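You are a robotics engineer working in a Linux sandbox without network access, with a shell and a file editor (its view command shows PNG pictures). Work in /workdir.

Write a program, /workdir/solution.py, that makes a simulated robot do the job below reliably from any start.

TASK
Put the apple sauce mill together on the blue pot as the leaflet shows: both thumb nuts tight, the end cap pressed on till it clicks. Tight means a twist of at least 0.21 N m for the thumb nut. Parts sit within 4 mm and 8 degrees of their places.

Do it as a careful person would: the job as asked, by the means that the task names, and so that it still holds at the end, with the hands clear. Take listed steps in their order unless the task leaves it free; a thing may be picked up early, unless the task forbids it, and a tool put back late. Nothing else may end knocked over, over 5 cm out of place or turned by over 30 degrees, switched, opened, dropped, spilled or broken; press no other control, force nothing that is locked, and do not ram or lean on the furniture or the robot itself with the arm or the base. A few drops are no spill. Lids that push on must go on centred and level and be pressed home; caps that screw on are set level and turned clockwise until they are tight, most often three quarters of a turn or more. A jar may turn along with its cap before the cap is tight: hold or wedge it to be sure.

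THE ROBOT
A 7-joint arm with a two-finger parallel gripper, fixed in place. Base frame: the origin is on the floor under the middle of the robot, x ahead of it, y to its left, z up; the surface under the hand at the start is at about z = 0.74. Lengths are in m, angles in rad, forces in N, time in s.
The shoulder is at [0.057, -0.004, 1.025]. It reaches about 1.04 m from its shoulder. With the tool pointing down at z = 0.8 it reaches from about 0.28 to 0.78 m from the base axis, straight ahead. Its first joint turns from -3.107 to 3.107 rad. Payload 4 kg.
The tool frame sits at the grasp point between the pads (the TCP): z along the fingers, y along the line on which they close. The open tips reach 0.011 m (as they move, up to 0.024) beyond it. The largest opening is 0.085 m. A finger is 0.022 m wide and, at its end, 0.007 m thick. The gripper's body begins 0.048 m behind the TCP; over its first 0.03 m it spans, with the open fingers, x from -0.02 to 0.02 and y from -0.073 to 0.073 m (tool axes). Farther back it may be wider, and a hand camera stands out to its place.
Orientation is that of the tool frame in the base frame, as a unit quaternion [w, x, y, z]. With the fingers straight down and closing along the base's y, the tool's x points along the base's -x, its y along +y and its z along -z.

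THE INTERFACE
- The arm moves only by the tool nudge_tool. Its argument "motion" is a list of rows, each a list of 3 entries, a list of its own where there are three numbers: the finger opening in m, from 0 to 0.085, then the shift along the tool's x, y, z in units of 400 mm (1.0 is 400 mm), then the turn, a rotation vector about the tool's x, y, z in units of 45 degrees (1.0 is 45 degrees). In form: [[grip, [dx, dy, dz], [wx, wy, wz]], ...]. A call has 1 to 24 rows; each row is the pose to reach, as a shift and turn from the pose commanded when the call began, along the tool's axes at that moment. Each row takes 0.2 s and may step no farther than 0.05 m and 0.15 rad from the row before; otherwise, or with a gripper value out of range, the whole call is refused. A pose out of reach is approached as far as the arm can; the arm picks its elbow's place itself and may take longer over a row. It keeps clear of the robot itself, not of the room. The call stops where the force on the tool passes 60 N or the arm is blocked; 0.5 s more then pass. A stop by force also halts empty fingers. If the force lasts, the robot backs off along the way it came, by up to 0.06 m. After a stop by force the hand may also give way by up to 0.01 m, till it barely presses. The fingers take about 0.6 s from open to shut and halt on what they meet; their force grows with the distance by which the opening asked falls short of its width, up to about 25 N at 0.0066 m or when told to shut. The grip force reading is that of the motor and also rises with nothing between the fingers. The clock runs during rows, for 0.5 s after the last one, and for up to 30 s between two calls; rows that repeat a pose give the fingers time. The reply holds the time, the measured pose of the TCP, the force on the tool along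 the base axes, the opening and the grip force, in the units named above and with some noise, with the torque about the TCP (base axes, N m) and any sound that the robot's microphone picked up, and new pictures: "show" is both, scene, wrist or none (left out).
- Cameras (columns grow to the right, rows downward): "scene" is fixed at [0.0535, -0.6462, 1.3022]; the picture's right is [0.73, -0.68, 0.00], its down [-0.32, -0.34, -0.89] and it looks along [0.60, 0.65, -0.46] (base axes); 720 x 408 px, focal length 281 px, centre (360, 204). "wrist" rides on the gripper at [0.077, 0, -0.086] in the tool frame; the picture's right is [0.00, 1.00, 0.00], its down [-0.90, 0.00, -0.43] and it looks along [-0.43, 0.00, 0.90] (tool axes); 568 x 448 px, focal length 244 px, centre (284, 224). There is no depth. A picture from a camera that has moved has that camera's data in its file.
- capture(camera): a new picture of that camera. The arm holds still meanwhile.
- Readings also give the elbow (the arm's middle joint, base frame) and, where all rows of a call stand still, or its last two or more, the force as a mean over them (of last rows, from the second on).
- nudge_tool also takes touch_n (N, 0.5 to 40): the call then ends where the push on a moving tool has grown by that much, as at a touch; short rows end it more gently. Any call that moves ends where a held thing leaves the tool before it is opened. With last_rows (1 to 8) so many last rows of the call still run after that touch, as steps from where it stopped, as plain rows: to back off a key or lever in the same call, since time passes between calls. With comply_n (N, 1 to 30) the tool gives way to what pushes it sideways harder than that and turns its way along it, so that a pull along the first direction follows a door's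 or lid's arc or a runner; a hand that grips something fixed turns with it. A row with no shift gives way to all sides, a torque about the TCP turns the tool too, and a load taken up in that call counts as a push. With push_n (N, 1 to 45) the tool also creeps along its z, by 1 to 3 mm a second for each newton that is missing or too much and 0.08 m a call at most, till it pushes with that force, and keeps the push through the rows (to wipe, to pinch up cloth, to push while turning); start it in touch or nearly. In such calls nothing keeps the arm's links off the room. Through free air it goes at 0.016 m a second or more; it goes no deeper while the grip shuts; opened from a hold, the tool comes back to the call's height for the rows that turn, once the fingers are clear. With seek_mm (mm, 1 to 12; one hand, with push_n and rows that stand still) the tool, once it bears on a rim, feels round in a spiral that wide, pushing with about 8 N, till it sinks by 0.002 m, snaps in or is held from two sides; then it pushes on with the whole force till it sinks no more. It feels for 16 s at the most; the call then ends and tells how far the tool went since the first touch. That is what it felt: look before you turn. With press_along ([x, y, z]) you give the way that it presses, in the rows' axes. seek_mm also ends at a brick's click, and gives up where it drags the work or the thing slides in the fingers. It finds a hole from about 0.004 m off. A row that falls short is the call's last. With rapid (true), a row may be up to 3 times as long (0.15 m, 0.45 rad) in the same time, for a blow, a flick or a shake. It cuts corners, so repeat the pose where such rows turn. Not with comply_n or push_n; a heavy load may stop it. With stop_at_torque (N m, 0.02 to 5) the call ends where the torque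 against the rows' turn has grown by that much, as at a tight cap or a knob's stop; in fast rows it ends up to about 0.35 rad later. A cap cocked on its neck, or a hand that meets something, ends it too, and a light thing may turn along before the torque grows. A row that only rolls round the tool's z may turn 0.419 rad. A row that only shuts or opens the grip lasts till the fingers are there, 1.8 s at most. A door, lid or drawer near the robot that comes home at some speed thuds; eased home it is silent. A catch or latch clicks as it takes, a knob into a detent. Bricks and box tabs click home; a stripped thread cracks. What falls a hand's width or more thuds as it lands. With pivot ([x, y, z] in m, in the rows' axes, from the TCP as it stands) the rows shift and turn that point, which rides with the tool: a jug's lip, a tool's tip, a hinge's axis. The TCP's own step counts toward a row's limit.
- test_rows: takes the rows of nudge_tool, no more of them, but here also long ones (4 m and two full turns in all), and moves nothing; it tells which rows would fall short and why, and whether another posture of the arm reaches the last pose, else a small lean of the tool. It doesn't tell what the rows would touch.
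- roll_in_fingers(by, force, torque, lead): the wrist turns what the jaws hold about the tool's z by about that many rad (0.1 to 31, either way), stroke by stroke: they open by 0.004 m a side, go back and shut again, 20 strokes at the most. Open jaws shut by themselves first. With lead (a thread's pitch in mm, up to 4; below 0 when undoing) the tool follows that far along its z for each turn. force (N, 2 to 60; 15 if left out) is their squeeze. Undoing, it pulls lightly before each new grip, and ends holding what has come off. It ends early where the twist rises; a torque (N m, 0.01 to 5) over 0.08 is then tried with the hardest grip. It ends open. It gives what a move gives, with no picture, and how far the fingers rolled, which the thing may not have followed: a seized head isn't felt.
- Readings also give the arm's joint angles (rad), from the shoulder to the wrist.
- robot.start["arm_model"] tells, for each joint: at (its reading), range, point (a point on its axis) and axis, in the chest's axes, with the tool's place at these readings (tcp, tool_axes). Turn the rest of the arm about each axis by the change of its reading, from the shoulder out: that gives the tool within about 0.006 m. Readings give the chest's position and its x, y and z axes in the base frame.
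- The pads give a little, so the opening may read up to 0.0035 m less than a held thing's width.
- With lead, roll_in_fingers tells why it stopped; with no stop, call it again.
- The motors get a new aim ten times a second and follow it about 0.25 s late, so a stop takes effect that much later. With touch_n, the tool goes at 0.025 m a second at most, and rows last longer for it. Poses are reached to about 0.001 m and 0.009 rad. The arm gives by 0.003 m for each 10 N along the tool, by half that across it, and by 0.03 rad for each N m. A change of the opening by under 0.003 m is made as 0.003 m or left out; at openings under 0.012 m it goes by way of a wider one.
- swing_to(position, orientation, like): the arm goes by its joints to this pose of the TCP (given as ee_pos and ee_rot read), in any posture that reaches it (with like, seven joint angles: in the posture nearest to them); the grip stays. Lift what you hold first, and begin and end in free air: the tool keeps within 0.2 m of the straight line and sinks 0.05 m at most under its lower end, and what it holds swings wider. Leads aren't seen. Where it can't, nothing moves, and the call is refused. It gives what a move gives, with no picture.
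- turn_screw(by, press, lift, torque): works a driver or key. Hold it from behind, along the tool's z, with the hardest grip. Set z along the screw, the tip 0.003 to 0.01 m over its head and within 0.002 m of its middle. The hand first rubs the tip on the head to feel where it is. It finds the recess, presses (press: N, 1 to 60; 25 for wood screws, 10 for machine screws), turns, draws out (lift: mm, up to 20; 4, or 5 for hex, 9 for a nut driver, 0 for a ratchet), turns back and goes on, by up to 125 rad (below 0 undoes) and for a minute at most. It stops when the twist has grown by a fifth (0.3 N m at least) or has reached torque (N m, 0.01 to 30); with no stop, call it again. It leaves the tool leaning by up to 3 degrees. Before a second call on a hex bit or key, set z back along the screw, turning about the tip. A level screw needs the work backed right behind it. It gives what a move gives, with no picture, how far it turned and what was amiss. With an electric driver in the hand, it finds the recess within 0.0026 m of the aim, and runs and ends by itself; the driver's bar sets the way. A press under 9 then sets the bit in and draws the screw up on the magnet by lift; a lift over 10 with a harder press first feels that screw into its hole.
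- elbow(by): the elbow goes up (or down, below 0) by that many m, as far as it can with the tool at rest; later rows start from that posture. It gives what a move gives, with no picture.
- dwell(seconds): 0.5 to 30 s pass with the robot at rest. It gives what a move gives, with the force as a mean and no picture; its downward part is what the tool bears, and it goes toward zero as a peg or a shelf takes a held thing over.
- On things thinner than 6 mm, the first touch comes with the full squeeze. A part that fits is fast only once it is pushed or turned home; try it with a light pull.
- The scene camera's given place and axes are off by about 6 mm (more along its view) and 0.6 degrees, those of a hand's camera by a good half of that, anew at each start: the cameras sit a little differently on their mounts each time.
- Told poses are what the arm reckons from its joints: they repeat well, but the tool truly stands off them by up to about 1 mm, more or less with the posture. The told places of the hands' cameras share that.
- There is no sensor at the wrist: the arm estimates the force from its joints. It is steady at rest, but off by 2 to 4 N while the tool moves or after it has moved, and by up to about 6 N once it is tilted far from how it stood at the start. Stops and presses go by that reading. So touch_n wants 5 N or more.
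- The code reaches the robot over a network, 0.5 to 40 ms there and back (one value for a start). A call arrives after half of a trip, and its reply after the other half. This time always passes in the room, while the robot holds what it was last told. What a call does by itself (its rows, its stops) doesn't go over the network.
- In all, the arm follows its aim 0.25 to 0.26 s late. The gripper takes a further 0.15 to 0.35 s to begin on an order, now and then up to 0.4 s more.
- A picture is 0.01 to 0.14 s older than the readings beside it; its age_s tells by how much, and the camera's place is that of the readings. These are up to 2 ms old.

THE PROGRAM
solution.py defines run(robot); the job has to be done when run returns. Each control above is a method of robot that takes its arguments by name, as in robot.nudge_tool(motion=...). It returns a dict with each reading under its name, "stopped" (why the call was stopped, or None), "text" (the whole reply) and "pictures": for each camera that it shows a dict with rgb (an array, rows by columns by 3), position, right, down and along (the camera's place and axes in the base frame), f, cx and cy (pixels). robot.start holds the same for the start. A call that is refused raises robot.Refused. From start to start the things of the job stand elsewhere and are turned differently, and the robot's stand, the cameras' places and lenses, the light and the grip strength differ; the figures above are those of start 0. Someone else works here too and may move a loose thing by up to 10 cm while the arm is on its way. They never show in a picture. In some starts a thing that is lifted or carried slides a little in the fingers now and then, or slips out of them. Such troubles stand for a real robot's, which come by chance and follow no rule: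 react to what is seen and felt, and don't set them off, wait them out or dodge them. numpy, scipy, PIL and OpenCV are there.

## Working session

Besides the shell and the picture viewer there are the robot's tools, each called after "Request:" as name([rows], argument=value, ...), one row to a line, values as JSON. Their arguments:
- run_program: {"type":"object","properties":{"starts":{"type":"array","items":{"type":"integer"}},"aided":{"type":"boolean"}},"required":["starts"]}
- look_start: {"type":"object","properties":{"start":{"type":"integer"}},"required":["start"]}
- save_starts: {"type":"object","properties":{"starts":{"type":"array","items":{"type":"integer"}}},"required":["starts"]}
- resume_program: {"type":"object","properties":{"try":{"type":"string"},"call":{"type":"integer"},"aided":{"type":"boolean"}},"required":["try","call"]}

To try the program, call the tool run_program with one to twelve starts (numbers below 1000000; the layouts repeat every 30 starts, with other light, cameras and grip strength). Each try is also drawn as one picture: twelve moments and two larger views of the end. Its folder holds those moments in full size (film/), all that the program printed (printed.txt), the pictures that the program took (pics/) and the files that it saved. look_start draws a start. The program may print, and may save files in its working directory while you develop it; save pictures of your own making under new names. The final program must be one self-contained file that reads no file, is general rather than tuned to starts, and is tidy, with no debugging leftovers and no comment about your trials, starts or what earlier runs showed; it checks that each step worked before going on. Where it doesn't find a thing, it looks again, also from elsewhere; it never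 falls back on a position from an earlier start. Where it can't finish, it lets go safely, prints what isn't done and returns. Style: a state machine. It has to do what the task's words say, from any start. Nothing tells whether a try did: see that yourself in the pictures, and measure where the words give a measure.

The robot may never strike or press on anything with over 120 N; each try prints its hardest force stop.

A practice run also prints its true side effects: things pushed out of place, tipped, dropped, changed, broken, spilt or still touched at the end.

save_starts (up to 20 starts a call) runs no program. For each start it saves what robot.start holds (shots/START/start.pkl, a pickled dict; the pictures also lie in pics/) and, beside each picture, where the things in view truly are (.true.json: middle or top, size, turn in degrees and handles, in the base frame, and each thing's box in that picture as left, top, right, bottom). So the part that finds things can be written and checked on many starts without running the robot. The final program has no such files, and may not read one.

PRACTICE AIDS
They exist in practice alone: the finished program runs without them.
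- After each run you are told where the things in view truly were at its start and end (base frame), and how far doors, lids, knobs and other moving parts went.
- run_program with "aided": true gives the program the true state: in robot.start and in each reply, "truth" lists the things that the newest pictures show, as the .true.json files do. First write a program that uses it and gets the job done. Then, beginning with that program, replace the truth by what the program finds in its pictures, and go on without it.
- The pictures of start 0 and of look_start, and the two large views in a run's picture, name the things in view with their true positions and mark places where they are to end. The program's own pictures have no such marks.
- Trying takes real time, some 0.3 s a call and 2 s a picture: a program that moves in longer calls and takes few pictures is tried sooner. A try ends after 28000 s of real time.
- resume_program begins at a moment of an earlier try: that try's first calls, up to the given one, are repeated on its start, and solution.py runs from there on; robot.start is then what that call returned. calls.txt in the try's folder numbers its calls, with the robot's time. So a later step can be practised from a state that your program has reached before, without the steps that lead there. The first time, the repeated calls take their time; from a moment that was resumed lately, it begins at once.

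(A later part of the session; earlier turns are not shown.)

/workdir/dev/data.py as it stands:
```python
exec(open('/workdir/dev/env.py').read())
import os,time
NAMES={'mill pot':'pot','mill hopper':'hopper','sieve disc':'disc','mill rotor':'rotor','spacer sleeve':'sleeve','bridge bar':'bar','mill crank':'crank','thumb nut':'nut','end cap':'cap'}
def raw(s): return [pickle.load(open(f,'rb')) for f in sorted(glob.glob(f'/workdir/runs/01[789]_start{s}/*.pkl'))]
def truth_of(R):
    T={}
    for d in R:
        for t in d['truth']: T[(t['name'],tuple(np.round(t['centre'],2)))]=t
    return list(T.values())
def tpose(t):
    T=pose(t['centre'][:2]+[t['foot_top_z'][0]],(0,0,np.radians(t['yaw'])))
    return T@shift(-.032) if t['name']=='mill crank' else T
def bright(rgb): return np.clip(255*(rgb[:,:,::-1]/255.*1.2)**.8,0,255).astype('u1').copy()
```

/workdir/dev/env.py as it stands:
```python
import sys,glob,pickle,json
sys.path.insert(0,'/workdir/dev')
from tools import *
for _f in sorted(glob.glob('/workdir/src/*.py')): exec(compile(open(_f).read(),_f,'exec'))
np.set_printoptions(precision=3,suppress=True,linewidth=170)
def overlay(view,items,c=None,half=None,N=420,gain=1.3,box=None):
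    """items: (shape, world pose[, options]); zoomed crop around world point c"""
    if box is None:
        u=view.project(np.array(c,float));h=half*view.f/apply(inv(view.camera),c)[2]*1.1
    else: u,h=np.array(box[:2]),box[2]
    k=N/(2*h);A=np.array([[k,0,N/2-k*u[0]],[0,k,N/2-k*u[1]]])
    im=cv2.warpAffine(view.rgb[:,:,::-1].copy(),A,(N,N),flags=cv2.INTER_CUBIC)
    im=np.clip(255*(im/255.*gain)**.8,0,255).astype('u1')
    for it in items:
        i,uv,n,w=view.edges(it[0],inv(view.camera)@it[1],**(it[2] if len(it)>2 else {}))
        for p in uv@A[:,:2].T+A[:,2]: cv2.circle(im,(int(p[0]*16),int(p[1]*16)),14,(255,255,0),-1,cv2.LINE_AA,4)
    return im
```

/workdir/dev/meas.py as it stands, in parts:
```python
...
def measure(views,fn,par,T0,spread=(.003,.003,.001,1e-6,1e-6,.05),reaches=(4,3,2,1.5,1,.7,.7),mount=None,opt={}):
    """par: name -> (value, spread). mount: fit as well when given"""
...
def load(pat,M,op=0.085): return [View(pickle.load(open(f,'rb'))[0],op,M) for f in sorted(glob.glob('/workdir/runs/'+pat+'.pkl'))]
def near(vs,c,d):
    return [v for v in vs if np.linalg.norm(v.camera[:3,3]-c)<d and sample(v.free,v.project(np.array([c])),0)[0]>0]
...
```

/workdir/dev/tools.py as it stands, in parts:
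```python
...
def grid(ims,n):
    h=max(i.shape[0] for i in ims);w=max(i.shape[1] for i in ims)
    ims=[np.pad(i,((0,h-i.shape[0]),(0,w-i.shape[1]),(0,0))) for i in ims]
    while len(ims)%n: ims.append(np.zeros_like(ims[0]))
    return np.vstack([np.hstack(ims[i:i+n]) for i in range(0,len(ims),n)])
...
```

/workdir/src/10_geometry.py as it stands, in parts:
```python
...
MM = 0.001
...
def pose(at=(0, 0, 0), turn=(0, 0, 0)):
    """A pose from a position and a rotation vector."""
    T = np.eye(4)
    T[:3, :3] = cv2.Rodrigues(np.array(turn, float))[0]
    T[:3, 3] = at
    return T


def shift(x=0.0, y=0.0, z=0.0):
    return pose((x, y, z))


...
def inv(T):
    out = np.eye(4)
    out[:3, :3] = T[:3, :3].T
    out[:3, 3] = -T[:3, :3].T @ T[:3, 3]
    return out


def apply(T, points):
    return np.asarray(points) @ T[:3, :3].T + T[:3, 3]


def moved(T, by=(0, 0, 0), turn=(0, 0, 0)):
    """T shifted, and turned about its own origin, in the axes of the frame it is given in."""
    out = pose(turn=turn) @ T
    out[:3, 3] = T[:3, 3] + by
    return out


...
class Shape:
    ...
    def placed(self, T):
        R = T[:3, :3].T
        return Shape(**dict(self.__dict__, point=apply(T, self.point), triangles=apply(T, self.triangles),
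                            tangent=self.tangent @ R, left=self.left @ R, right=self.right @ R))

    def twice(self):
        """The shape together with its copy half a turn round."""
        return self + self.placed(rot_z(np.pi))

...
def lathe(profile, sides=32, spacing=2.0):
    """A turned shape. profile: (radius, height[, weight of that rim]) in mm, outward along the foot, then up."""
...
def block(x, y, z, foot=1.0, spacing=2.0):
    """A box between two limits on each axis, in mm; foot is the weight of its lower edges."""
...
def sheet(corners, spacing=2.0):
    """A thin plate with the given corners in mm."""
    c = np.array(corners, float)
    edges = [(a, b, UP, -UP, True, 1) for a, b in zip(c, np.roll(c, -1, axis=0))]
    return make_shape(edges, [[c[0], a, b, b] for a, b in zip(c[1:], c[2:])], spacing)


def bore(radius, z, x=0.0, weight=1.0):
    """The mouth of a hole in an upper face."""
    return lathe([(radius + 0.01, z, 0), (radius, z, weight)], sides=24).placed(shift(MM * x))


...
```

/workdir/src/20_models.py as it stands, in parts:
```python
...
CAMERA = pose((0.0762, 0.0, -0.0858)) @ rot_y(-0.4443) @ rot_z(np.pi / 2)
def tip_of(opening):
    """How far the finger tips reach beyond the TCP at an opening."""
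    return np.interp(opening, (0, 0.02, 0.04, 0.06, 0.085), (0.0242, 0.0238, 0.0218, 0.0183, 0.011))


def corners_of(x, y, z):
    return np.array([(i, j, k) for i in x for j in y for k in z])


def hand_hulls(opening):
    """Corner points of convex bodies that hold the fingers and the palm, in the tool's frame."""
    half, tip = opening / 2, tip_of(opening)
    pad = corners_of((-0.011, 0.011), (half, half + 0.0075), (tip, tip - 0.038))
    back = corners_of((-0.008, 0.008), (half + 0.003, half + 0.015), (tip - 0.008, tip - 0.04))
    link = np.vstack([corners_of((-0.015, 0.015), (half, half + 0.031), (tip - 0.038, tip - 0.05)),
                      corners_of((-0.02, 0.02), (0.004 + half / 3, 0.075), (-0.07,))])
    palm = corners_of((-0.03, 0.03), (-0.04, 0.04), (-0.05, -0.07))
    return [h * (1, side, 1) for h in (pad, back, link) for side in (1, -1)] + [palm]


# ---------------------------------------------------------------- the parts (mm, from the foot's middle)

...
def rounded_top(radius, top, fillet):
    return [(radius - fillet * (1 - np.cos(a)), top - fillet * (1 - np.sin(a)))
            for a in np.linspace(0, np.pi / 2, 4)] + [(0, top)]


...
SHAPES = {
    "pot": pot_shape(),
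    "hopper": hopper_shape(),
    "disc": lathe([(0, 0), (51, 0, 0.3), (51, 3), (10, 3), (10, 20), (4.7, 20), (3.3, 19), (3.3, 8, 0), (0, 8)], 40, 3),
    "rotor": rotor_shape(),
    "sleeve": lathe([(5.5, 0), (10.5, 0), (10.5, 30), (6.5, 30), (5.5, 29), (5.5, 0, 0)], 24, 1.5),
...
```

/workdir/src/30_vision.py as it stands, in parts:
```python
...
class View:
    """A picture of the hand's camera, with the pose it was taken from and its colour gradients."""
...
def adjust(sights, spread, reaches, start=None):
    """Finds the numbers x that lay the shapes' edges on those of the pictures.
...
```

View /workdir/pics/a.png

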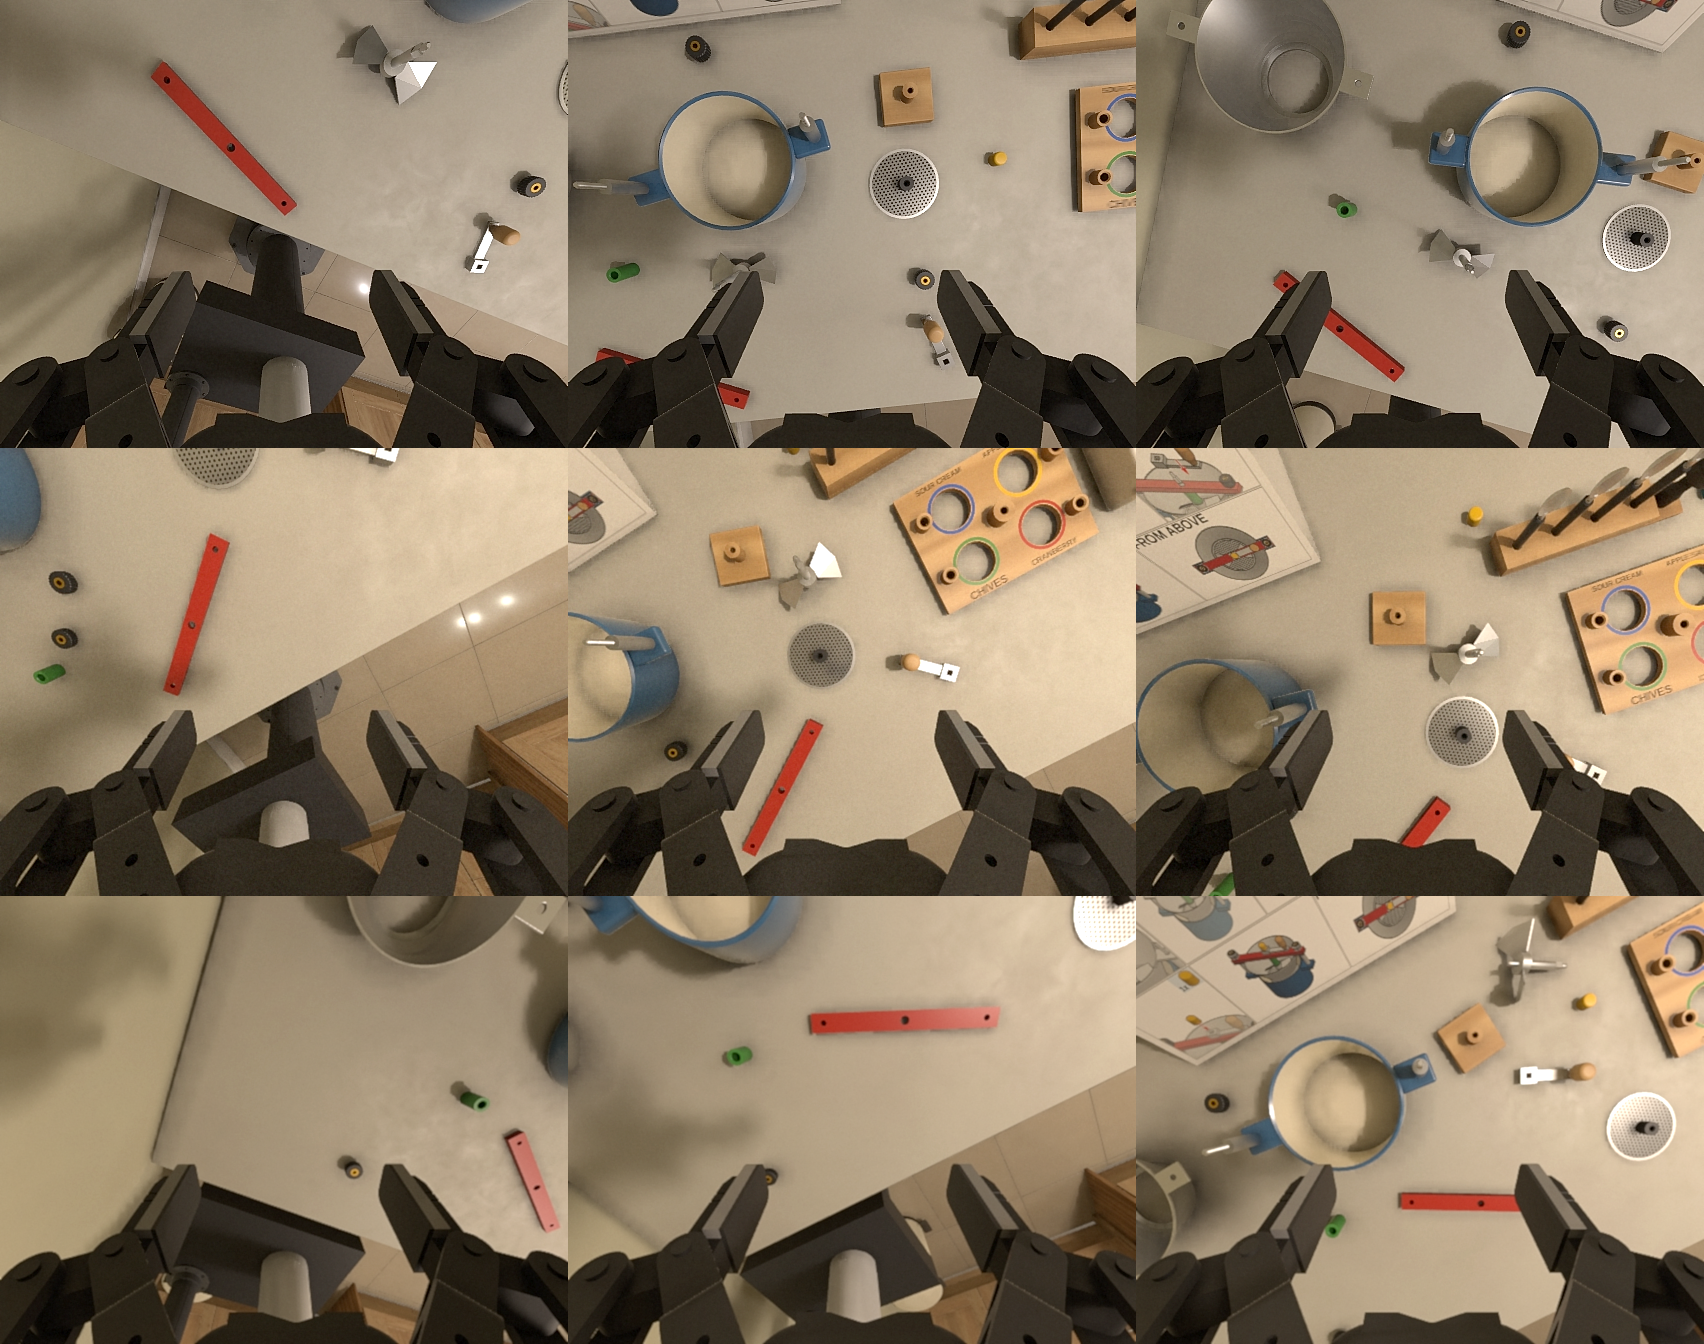

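```bash
cd /workdir && cat > dev/cal.py <<'EOF'
exec(open('/workdir/dev/data.py').read())
def tw(x): return pose(x[:3],x[3:6])
def planar(T,x): return moved(T,(x[0],x[1],0),(0,0,x[2]))
def calib(vs,items,reaches=(8,5,3,2,1.5,1,.7)):
    def S(x):
        M=tw(x[:6]);Ts=[planar(T,x[6+3*i:9+3*i]) for i,(n,T) in enumerate(items)]
        return [(v,SHAPES[n],inv(v.told@M)@T,{}) for v in vs for (n,_),T in zip(items,Ts)]
    x,sh,sd=adjust(S,[.004]*3+[.008]*3+[.004,.004,.03]*len(items),reaches)
    return x,sh,sd
if __name__=='__main__':
  Ms={}
  for s in range(30):
    R=raw(s);T={NAMES[t['name']]:tpose(t) for t in truth_of(R) if t['name'] in NAMES}
    vs=[View(d['pc'],.085,np.eye(4)) for d in R]
    b,p=('bar',T['bar']),('pot',T['pot'])
    t0=time.time();xa,sa,sd=calib(vs,[b,p]);t1=time.time()
    Ms[s]=tw(xa[:6])
    def tip(x): return (apply(tw(x[:6])@inv(tw(xa[:6])),apply(inv(CAMERA),[0,0,.03]))-apply(inv(CAMERA),[0,0,.03]))@CAMERA[:3,:3].T*1e3
    out=[]
    for V,I in((vs[12:],[b]),(vs[:9],[b,p]),(vs[:5]+vs[12:],[b,p])):
        x,sh,_=calib(V,I);out.append(str(tip(x).round(1)))
    print(s,(xa[:6]*1e3).round(1),'%.2f'%sa,(xa[6:]*1e3).round(1)[[0,1,3,4]],*out,'%.1fs'%(t1-t0))
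  pickle.dump(Ms,open('/workdir/dev/Mall.pkl','wb'))
EOF
OMP_NUM_THREADS=1 python dev/cal.py
```

```text
0 [ 1.3 -1.1  2.9 -2.7  2.7  1.8] 0.71 [-0.1  0.5  0.1  0.4] [-0.1 -0.1  0.5] [ 0.  -0.  -0.3] [-0.4 -0.1  0.3] 0.7s
1 [ 1.4 -3.3  1.5 -0.6 -0.6 -2.8] 0.67 [1.3 0.7 1.1 0.4] [-1.   1.2 -1. ] [ 0.2 -0.1 -0.3] [-0.1 -0.1  0. ] 0.9s
2 [-0.4 -0.9  3.2 -1.9  1.5  3.7] 0.73 [-1.   0.4 -1.1  1.4] [-0.8  0.3  0. ] [ 0.  -0.  -0.3] [-0.4 -0.1 -0.1] 0.7s
3 [-1.4  0.1  0.  -4.9  2.   2.1] 0.70 [-0.3  1.4  0.   1.3] [-0.2  0.8  0. ] [-0.  -0.  -0.1] [-0.5  0.4  0.5] 0.8s
4 [ 1.1 -0.3 -0.9  2.5 -3.6  0. ] 0.73 [-2.1 -0.5 -2.  -1. ] [ 0.1 -0.1  0.7] [ 0.1 -0.  -0.3] [-0.1 -0.   0.7] 0.7s
5 [-0.5 -2.7  5.9 -3.8  2.1 -3.5] 0.67 [-0.3  0.   0.2 -0.4] [-0.1  0.3 -1.6] [ 0.  -0.1 -0.1] [-0.1  0.2  0.2] 0.7s
6 [-1.6  2.2  1.5 -1.4  0.3 -0.1] 0.70 [0.3 2.2 0.2 2.3] [-0.9  0.9 -0.5] [ 0.1 -0.1 -0.3] [-0.1  0.1 -0. ] 0.7s
7 [-0.5  3.4 -0.2 -2.  -0.1 -3.9] 0.74 [ 0.2 -0.3  0.9 -0.3] [-0.7  0.  -0.1] [-0.  -0.  -0.2] [-0.4  0.1  0.4] 0.7s
8 [ 1.2 -0.9 -5.5 -2.2  2.5 -6.5] 0.67 [ 0.1  1.  -0.3  0.9] [-0.4  0.3 -0.3] [ 0.1 -0.  -0.3] [-0.1  0.1  0.3] 0.8s
9 [-3.3  0.1  5.3 -4.3  2.6  2.1] 0.68 [-0.5  0.  -0.8  0.4] [-0.2  0.5 -0.3] [ 0.1  0.1 -0.2] [-0.6  0.   0.3] 0.7s
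10 [-0.5 -2.3 -3.7 -2.7 -5.2 -2.1] 0.74 [-1.5  0.  -1.4 -0.3] [0.  0.6 0.3] [ 0.3  0.1 -0.3] [-0.3 -0.1  0. ] 0.8s
11 [ 2.   1.3  0.2 -2.2 -4.9  2.3] 0.71 [ 1.4 -1.   1.1 -1.4] [-0.   0.  -0.1] [ 0.1  0.1 -0.1] [-0.  0.  0.] 0.7s
12 [ 1.2  1.6 -5.4  6.3  6.6 -1.6] 0.75 [-1.8  0.7 -1.7  0.5] [0.4 0.2 0.7] [ 0.1 -0.1 -0.1] [-0.   0.2  0.7] 0.6s
13 [-0.1 -3.   6.  -8.8 -1.6 -2.3] 0.66 [ 0.2 -0.3 -0.4 -0.2] [-1.2  0.  -0.7] [ 0.1 -0.  -0.1] [-0.2  0.3  0.2] 0.6s
14 [ 1.   1.5  3.2 -0.3  1.8  6.6] 0.72 [0.9 0.7 0.4 1. ] [-0.3  0.3  0.1] [ 0.1  0.1 -0.2] [-0.6 -0.1 -0.1] 0.6s
15 [-2.3 -1.6  0.1 -2.3  0.5 -3.6] 0.72 [1.1 1.2 1.  0.2] [-0.1  0.1  0.2] [ 0.  -0.1 -0.4] [-0.1  0.2  0.2] 0.6s
16 [ 1.4  0.1 -1.   1.   2.   1.3] 0.73 [ 1.2 -0.8  1.3 -0.7] [-0.4  0.8  0.1] [ 0.1 -0.1 -0.2] [-0.2  0.   0.1] 0.8s
17 [ 1.3 -1.2 -0.2  1.  -0.6 -0.9] 0.72 [ 1.8 -0.6  1.4 -0.4] [-0.3  0.3 -0.3] [0.2 0.  0.1] [-0.4  0.2  0.3] 0.7s
18 [ 2.5  1.6 -2.7  8.4 -0.6 -0.1] 0.67 [-0.7 -1.1 -0.1 -0.8] [0.2 0.2 0.1] [ 0.  -0.1 -0.1] [-0.6  0.3  0.6] 0.6s
19 [ 1.2  3.3 -0.8  3.   5.2  0.6] 0.68 [-0.8  0.6 -0.1 -0.6] [-0.2  0.6 -0.4] [-0.  -0.1 -0.1] [-0.4  0.5 -0. ] 0.6s
20 [-2.9  0.   1.1 -2.1 -3.8  0.9] 0.65 [-0.4 -0.2 -0.6 -0.3] [-0.1 -0.1 -0.9] [ 0.1  0.1 -0.1] [-0.3  0.   0.2] 0.7s
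21 [ 1.5  3.9 -4.4 -3.   1.6 -0.1] 0.68 [-0.7  1.1 -0.4  1.1] [-0.4  0.2  0.3] [ 0.2 -0.1 -0.2] [-0.2  0.   0.2] 0.7s
22 [ 4.  -0.7  0.6  2.3 -3.5 -8.9] 0.73 [ 1.  -0.5  0.   0.1] [-0.2 -0.3  0.1] [ 0.1  0.1 -0.1] [-0.1 -0.1 -0.2] 0.7s
23 [ 3.  -1.1 14.2  9.   2.2  5. ] 0.73 [-0.7  1.2 -0.6  1.2] [-0.4  0.5  0.1] [ 0.  -0.  -0.1] [-0.5  0.1  0.3] 0.7s
24 [ 2.   1.2  5.   3.3  2.  -6.8] 0.73 [0.3 0.4 0.1 0.6] [-0.2  0.3 -0. ] [-0.  -0.1 -0.1] [ 0.  -0.2 -0.1] 0.8s
25 [-2.5 -2.2 -1.7 -1.7  1.9  1.1] 0.71 [-0.6 -1.2 -1.2 -1.4] [-0.7  1.4 -0.5] [ 0.1 -0.1 -0.1] [-0.4  0.2  0.3] 0.7s
26 [-0.7 -2.9  6.4 -0.2  3.5  1.3] 0.74 [-0.8 -0.8 -0.8 -1.1] [-0.1 -0.   0.7] [ 0.  -0.  -0.2] [0.2 0.3 0.6] 0.6s
27 [ 0.4 -1.1 -1.4 -0.6 -6.4  4.5] 0.75 [-0.5 -0.4 -1.1 -0.2] [-0.  -0.3  0.2] [-0.   0.  -0.2] [-0.1 -0.1  0.1] 0.7s
28 [-5.   1.   6.5  6.1 -3.2 -0.7] 0.71 [ 1.1  0.1  1.4 -0.6] [0.1 0.4 0.4] [ 0.1  0.  -0.1] [-0.  0.  0.] 0.7s
29 [ 1.3 -1.8  2.9 -1.2 -0.4  6. ] 0.73 [-1.   0.3 -1.1  0.4] [-0.4  0.1  0.1] [ 0.1 -0.  -0.1] [-0.2  0.1  0.2] 0.6s
```

```bash
cd /workdir && cat > dev/m3.py <<'EOF'
exec(open('dev/meas.py').read())
M=pickle.load(open('dev/Mall.pkl','rb'))[26]
def L(*pats):
    out=[]
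    for p in pats:
        for f in sorted(glob.glob(f'runs/{p}.pkl')):
            d=pickle.load(open(f,'rb'));out.append(View(d['pc'],d['width'],M))
    return out
def P(x,y,a=0,z=0): return pose((x,y,.74+z),(0,0,np.radians(a)))
ims=[];r=(3,2,1.5,1,.7,.7)
def do(name,vs,fn,par,T0,h,half,show=(-1,),**k):
    print(name,len(vs),end=' ');s,T=measure(vs,fn,par,T0,reaches=r,**k)
    ims.extend(overlay(vs[i],[(s,T)],T[:3,3]+[0,0,h],half) for i in show)
    print('    z alone',[round(adjust(lambda x:[(v,s,inv(v.camera)@moved(T,x),{})],[.003]*3,(2,1,.7))[0][2]*1e3,1) for v in vs])
def disc(R,t,hr,H,c,b): return lathe([(R,0,.3),(R,t),(hr,t),(hr,H),(c,H),(b,H-1),(b,8,0),(0,8)],48)
do('disc',L('012*/0[2-4]*'),disc,dict(R=(51,.5),t=(3,1),hr=(10,.5),H=(20,.3),c=(4.7,.5),b=(3.5,.5)),P(.4305,-.0687),.01,.055)
def sleeve(R,H,c,b): return lathe([(R,0),(R,H),(c,H),(b,H-1),(b,0,0)])
do('sleeve',L('013*/0[0-2]*','015*/0[0-2]*'),sleeve,dict(R=(10.5,.5),H=(30,.3),c=(6.5,.5),b=(5.5,.5)),P(.464,.1665),.015,.022)
def nut(R,H,z0,a,b): return lathe([(7,0,0),(7,z0,0),(R,z0),(R,H),(a,H),(b,H),(b,2,0)])+bore(a,H)
do('nut',L('013*/2[0-2]*'),nut,dict(R=(13.7,.5),H=(18,.3),z0=(4.7,2),a=(6.3,.5),b=(3.3,.5)),P(.357,.2685),.009,.022)
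def hopper(R,H,w,ew,ex,hx,hr,r1,r2,z1,z2,rf,hf):
    ear=sheet([(np.sqrt(R*R-ew*ew),-ew,H),(ex,-ew,H),(ex,ew,H),(np.sqrt(R*R-ew*ew),ew,H)])+bore(hr,H,hx)
    return lathe([(rf,0,.5),(rf,hf,0),(R,H),(R-w,H),(r1,z1),(r1,z2),(r2,z2),(r2,0,0)],64)+ear.twice()
do('hopper',L('011*/0[3-7]*','010*/0[3-5]*'),hopper,dict(R=(87,1),H=(66,.3),w=(2.5,1),ew=(13,2),ex=(119,.5),hx=(104,.3),hr=(4,1),r1=(52,2),r2=(43,2),z1=(9,2),z2=(2.5,1),rf=(55,1),hf=(12,2)),P(.6293,.3615,-103.3),.04,.11,show=(1,4))
def rotor(cr,c0,c1,r,z1,s,z2,pr,H,ax,ay,az,bx,by,bz,cx,cy,cz,dx,dy,dz,ex,ey,ez):
    bl=sheet([(ax,ay,az),(bx,by,bz),(cx,cy,cz),(dx,dy,dz),(ex,ey,ez)])
    return lathe([(0,c0),(cr,c0),(cr,c1),(r,c1),(r,z1),(0,z1)])+block((-s,s),(-s,s),(z1,z2))+lathe([(pr,z2),(pr,H-1,0),(pr-1,H),(0,H)])+bl.twice()
do('rotor',L('012*/1[1-3]*'),rotor,dict(cr=(12.5,.5),c0=(17,2),c1=(27,1),r=(5,.3),z1=(73,2),s=(3.8,.3),z2=(84,2),pr=(3,.3),H=(95,.3),
  ax=(12.2,2),ay=(-8,2),az=(17.5,3),bx=(40.5,1),by=(-24,1),bz=(2,2),cx=(47,1),cy=(0,2),cz=(14.5,2),dx=(40,1),dy=(24,1),dz=(26,2),ex=(10.5,2),ey=(7,2),ez=(26,2)),P(.402,-.1993,-93.3),.04,.06,show=(0,1,2))
cv2.imwrite('pics/a.png',grid(ims,4))
EOF
python dev/m3.py
```

```text
disc 3 share 0.73 at [430.868 -68.201 740.526] yaw 0.40 lean 0.00 R=50.61(0.05) t=3.23(0.29) hr=9.95(0.06) H=20.04(0.26) c=4.54(0.12) b=3.28(0.17)
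    z alone [np.float64(0.1), np.float64(0.2), np.float64(0.0)]
sleeve 6 share 0.73 at [464.075 166.398 740.3  ] yaw -1.11 lean 0.00 R=10.40(0.03) H=30.12(0.18) c=5.97(0.07) b=5.54(0.10)
    z alone [np.float64(0.2), np.float64(-0.2), np.float64(0.4), np.float64(0.5), np.float64(-0.2), np.float64(0.0)]
nut 3 share 0.67 at [356.688 268.408 740.526] yaw 0.04 lean 0.00 R=13.19(0.07) H=18.05(0.28) z0=4.42(0.46) a=6.30(0.06) b=3.11(0.09)
    z alone [np.float64(0.8), np.float64(0.1), np.float64(-0.5)]
hopper 8 share 0.67 at [629.498 360.916 739.968] yaw -103.40 lean 0.00 R=86.70(0.02) H=65.87(0.26) w=2.11(0.03) ew=14.05(0.04) ex=119.24(0.05) hx=104.28(0.07) hr=4.05(0.05) r1=52.24(0.05) r2=42.96(0.04) z1=9.75(0.69) z2=2.84(0.27) rf=53.85(0.18) hf=11.99(0.33)
    z alone [np.float64(-0.0), np.float64(-0.0), np.float64(0.1), np.float64(-0.1), np.float64(0.4), np.float64(-0.3), np.float64(-0.2), np.float64(0.2)]
rotor 3 share 0.71 at [ 401.996 -199.398  740.143] yaw -93.25 lean 0.00 cr=12.49(0.07) c0=14.78(0.45) c1=27.00(0.33) r=4.96(0.05) z1=73.30(0.32) s=3.53(0.06) z2=84.22(0.33) pr=2.78(0.07) H=95.05(0.26) ax=12.01(0.33) ay=-8.68(0.32) az=16.75(0.54) bx=40.24(0.33) by=-24.14(0.49) bz=2.80(0.54) cx=47.21(0.18) cy=-0.10(0.67) cz=14.83(0.57) dx=40.03(0.32) dy=23.97(0.48) dz=26.38(0.47) ex=12.02(0.33) ey=8.59(0.29) ez=24.92(0.46)
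    z alone [np.float64(0.0), np.float64(-0.1), np.float64(-0.0)]
```

View /workdir/pics/a.png

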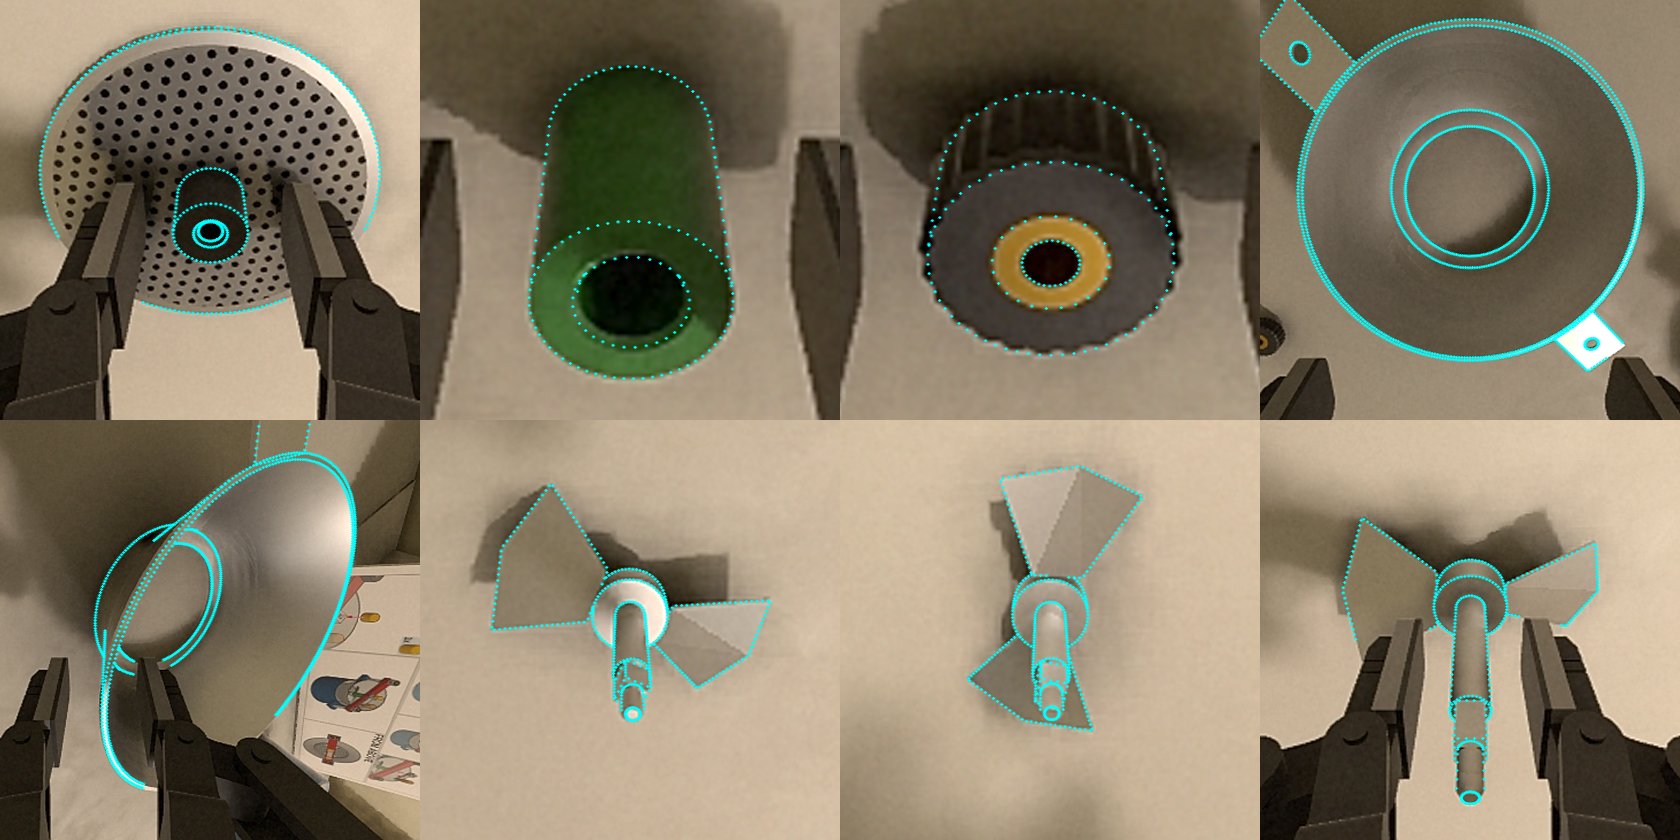

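```bash
cd /workdir && cat > dev/m4.py <<'EOF'
exec(open('dev/meas.py').read());exec(open('dev/data.py').read().split('\n',1)[1])
Ms=pickle.load(open('dev/Mall.pkl','rb'))
def pot(R,H,w,lw,lx,lz,lt,pr,pz,sr,sx,top):
    lug=block((R,lx),(-lw,lw),(lz-lt,lz),foot=.3)+lathe([(pr,lz),(pr,pz),(sr,pz),(sr,top-1,0),(sr-1,top),(0,top)],16).placed(shift(sx*MM))
    return lathe([(R,0,.3),(R,H),(R-w,H),(R-w,8,0),(0,8)],48,4)+lug.twice()
def cap(R,H,f): return lathe([(R,0)]+rounded_top(R,H,f),24,1.5)
def crank(h,H,s,aw,at,L,kx,kr,kH,f,k0):
    sq=sheet([(-s,-s,H),(s,-s,H),(s,s,H),(-s,s,H)])
    return block((-h,h),(-h,h),(0,H),foot=.3)+sq+block((h,L),(-aw,aw),(0,at),foot=.3)+lathe([(k0,at),(kr,at+12)]+rounded_top(kr,kH,f)).placed(shift(kx*MM))
r=(3,2,1.5,1,.7,.7);ims=[]
for s in(7,12,27):
    R=raw(s);T={NAMES[t['name']]:tpose(t) for t in truth_of(R) if t['name'] in NAMES};vs=[View(d['pc'],.085,Ms[s]) for d in R]
    a,b=measure(vs[3:12],pot,dict(R=(78,1),H=(80,1),w=(4.7,1),lw=(17,1),lx=(119,.5),lz=(75.5,2),lt=(6,2),pr=(7.5,1),pz=(122,2),sr=(3,.5),sx=(104,.5),top=(147,.5)),T['pot'],spread=(.003,.003,1e-5,1e-6,1e-6,.05),reaches=r,mount=Ms[s])[:2]
    if s==7: ims+=[overlay(vs[i],[(a,b)],b[:3,3]+[0,0,.09],.13) for i in(5,6)]
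    measure(near(vs,T['cap'][:3,3],.4),cap,dict(R=(9.5,.5),H=(16,.3),f=(2.7,1)),T['cap'],reaches=r,spread=(.003,.003,1e-5,1e-6,1e-6,.05))
    measure(near(vs,T['crank'][:3,3],.4),crank,dict(h=(11,1),H=(12.5,1),s=(4.3,.5),aw=(7,1),at=(5.5,1),L=(72.5,1),kx=(63.3,1),kr=(12,.5),kH=(42,.5),f=(5,1),k0=(7.3,1)),T['crank'],reaches=r,spread=(.003,.003,1e-5,1e-6,1e-6,.05))
cv2.imwrite('pics/a.png',grid(ims,4))
EOF
python dev/m4.py
python - <<'EOF'
s=open('/workdir/src/20_models.py').read()
a=s.index('def hand_hulls');b=s.index('# ---------------------------------------------------------------- the parts')
s=s[:a]+'''def hand_hulls(opening):
    """Corner points of convex bodies that hold the fingers and the palm, in the tool's frame."""
    half, tip = opening / 2, tip_of(opening) - 0.001
    pad = corners_of((-0.011, 0.011), (half, half + 0.0075), (tip, tip - 0.038))
    back = corners_of((-0.008, 0.008), (half + 0.003, half + 0.015), (tip - 0.008, tip - 0.04))
    link = np.vstack([corners_of((-0.015, 0.015), (half, half + 0.031), (tip - 0.038, tip - 0.05)),
                      corners_of((-0.02, 0.02), (0.004 + half / 3, 0.075), (-0.07,))])
    palm = corners_of((-0.02, 0.02), (-0.03, 0.03), (-0.053, -0.07))
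    return [h * (1, side, 1) for h in (pad, back, link) for side in (1, -1)] + [palm]


'''+s[b:]
open('/workdir/src/20_models.py','w').write(s)
exec(open('/workdir/dev/data.py').read())
Ms=pickle.load(open('/workdir/dev/Mall.pkl','rb'));ims=[cv2.imread('/workdir/pics/a.png')]
for f,s in(('019_start26/03sv',26),('013_start26/08sleevefree',26),('012_start26/15rotorlift',26),('019_start23/03sv',23)):
    d=pickle.load(open(f'/workdir/runs/{f}.pkl','rb'));v=View(d['pc'],d['width'],Ms[s]);im=bright(v.rgb)
    cv2.drawContours(im,cv2.findContours(v.free,cv2.RETR_LIST,cv2.CHAIN_APPROX_NONE)[0],-1,(0,255,255),1);ims.append(im[230:])
cv2.imwrite('/workdir/pics/a.png',np.hstack([np.pad(ims[0][:,:840],((0,16),(0,0),(0,0))),grid(ims[1:],2)]))
EOF
```

```text
share 0.77 at [686.938  48.717 740.   ] yaw -89.91 lean 0.00 R=77.70(0.03) H=79.03(0.12) w=4.59(0.03) lw=17.52(0.05) lx=118.47(0.11) lz=74.52(0.23) lt=4.20(1.00) pr=7.46(0.03) pz=121.45(0.19) sr=2.81(0.05) sx=103.98(0.06) top=146.63(0.25)
  mount [-0.458  3.246  0.914] [-1.146 -0.237 -4.874] [0.069 0.152 0.114 0.536 0.252 0.227]
share 0.61 at [ 750.873 -275.822  740.   ] yaw 141.99 lean 0.00 R=9.03(0.24) H=15.98(0.30) f=2.92(0.91)
share 0.63 at [ 606.79 -240.08  740.  ] yaw 114.31 lean 0.00 h=10.92(0.18) H=12.18(0.52) s=4.03(0.25) aw=8.20(0.13) at=5.43(0.40) L=72.48(0.98) kx=63.97(0.28) kr=11.80(0.18) kH=42.11(0.46) f=4.64(0.77) k0=7.30(1.00)
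share 0.79 at [664.376 151.512 740.   ] yaw -74.94 lean 0.00 R=77.63(0.03) H=78.93(0.12) w=4.77(0.03) lw=17.61(0.05) lx=118.50(0.11) lz=74.34(0.24) lt=3.81(0.87) pr=7.39(0.03) pz=121.37(0.21) sr=2.86(0.05) sx=103.72(0.07) top=146.57(0.28)
  mount [ 1.386  0.734 -3.655] [ 4.718  5.751 -1.928] [0.073 0.162 0.122 0.563 0.266 0.206]
share 0.66 at [ 720.819 -132.694  740.   ] yaw -25.07 lean 0.00 R=9.34(0.15) H=15.92(0.28) f=3.39(0.67)
share 0.66 at [552.328 -30.366 740.   ] yaw -73.95 lean 0.00 h=11.07(0.06) H=11.90(0.16) s=4.29(0.11) aw=7.71(0.08) at=4.58(0.18) L=73.17(0.35) kx=64.23(0.12) kr=11.83(0.10) kH=41.77(0.40) f=5.29(0.61) k0=6.85(0.59)
share 0.77 at [397.021  89.719 740.   ] yaw -10.06 lean 0.00 R=77.82(0.05) H=79.52(0.15) w=4.81(0.03) lw=17.95(0.06) lx=118.96(0.12) lz=74.12(0.24) lt=3.56(0.64) pr=7.44(0.04) pz=121.86(0.25) sr=2.88(0.04) sx=104.00(0.08) top=146.87(0.26)
  mount [ 0.204 -1.057 -0.641] [ 0.37  -5.82   4.586] [0.113 0.216 0.136 0.767 0.446 0.387]
share 0.75 at [637.998  -4.53  740.   ] yaw -41.04 lean 0.00 R=9.26(0.11) H=15.97(0.28) f=2.88(0.57)
share 0.62 at [726.991 121.299 740.   ] yaw -41.87 lean 0.00 h=11.13(0.24) H=12.40(0.97) s=4.15(0.32) aw=7.26(0.37) at=5.55(0.99) L=72.50(1.00) kx=63.61(0.65) kr=11.87(0.31) kH=42.02(0.49) f=4.92(0.95) k0=7.28(1.00)
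```

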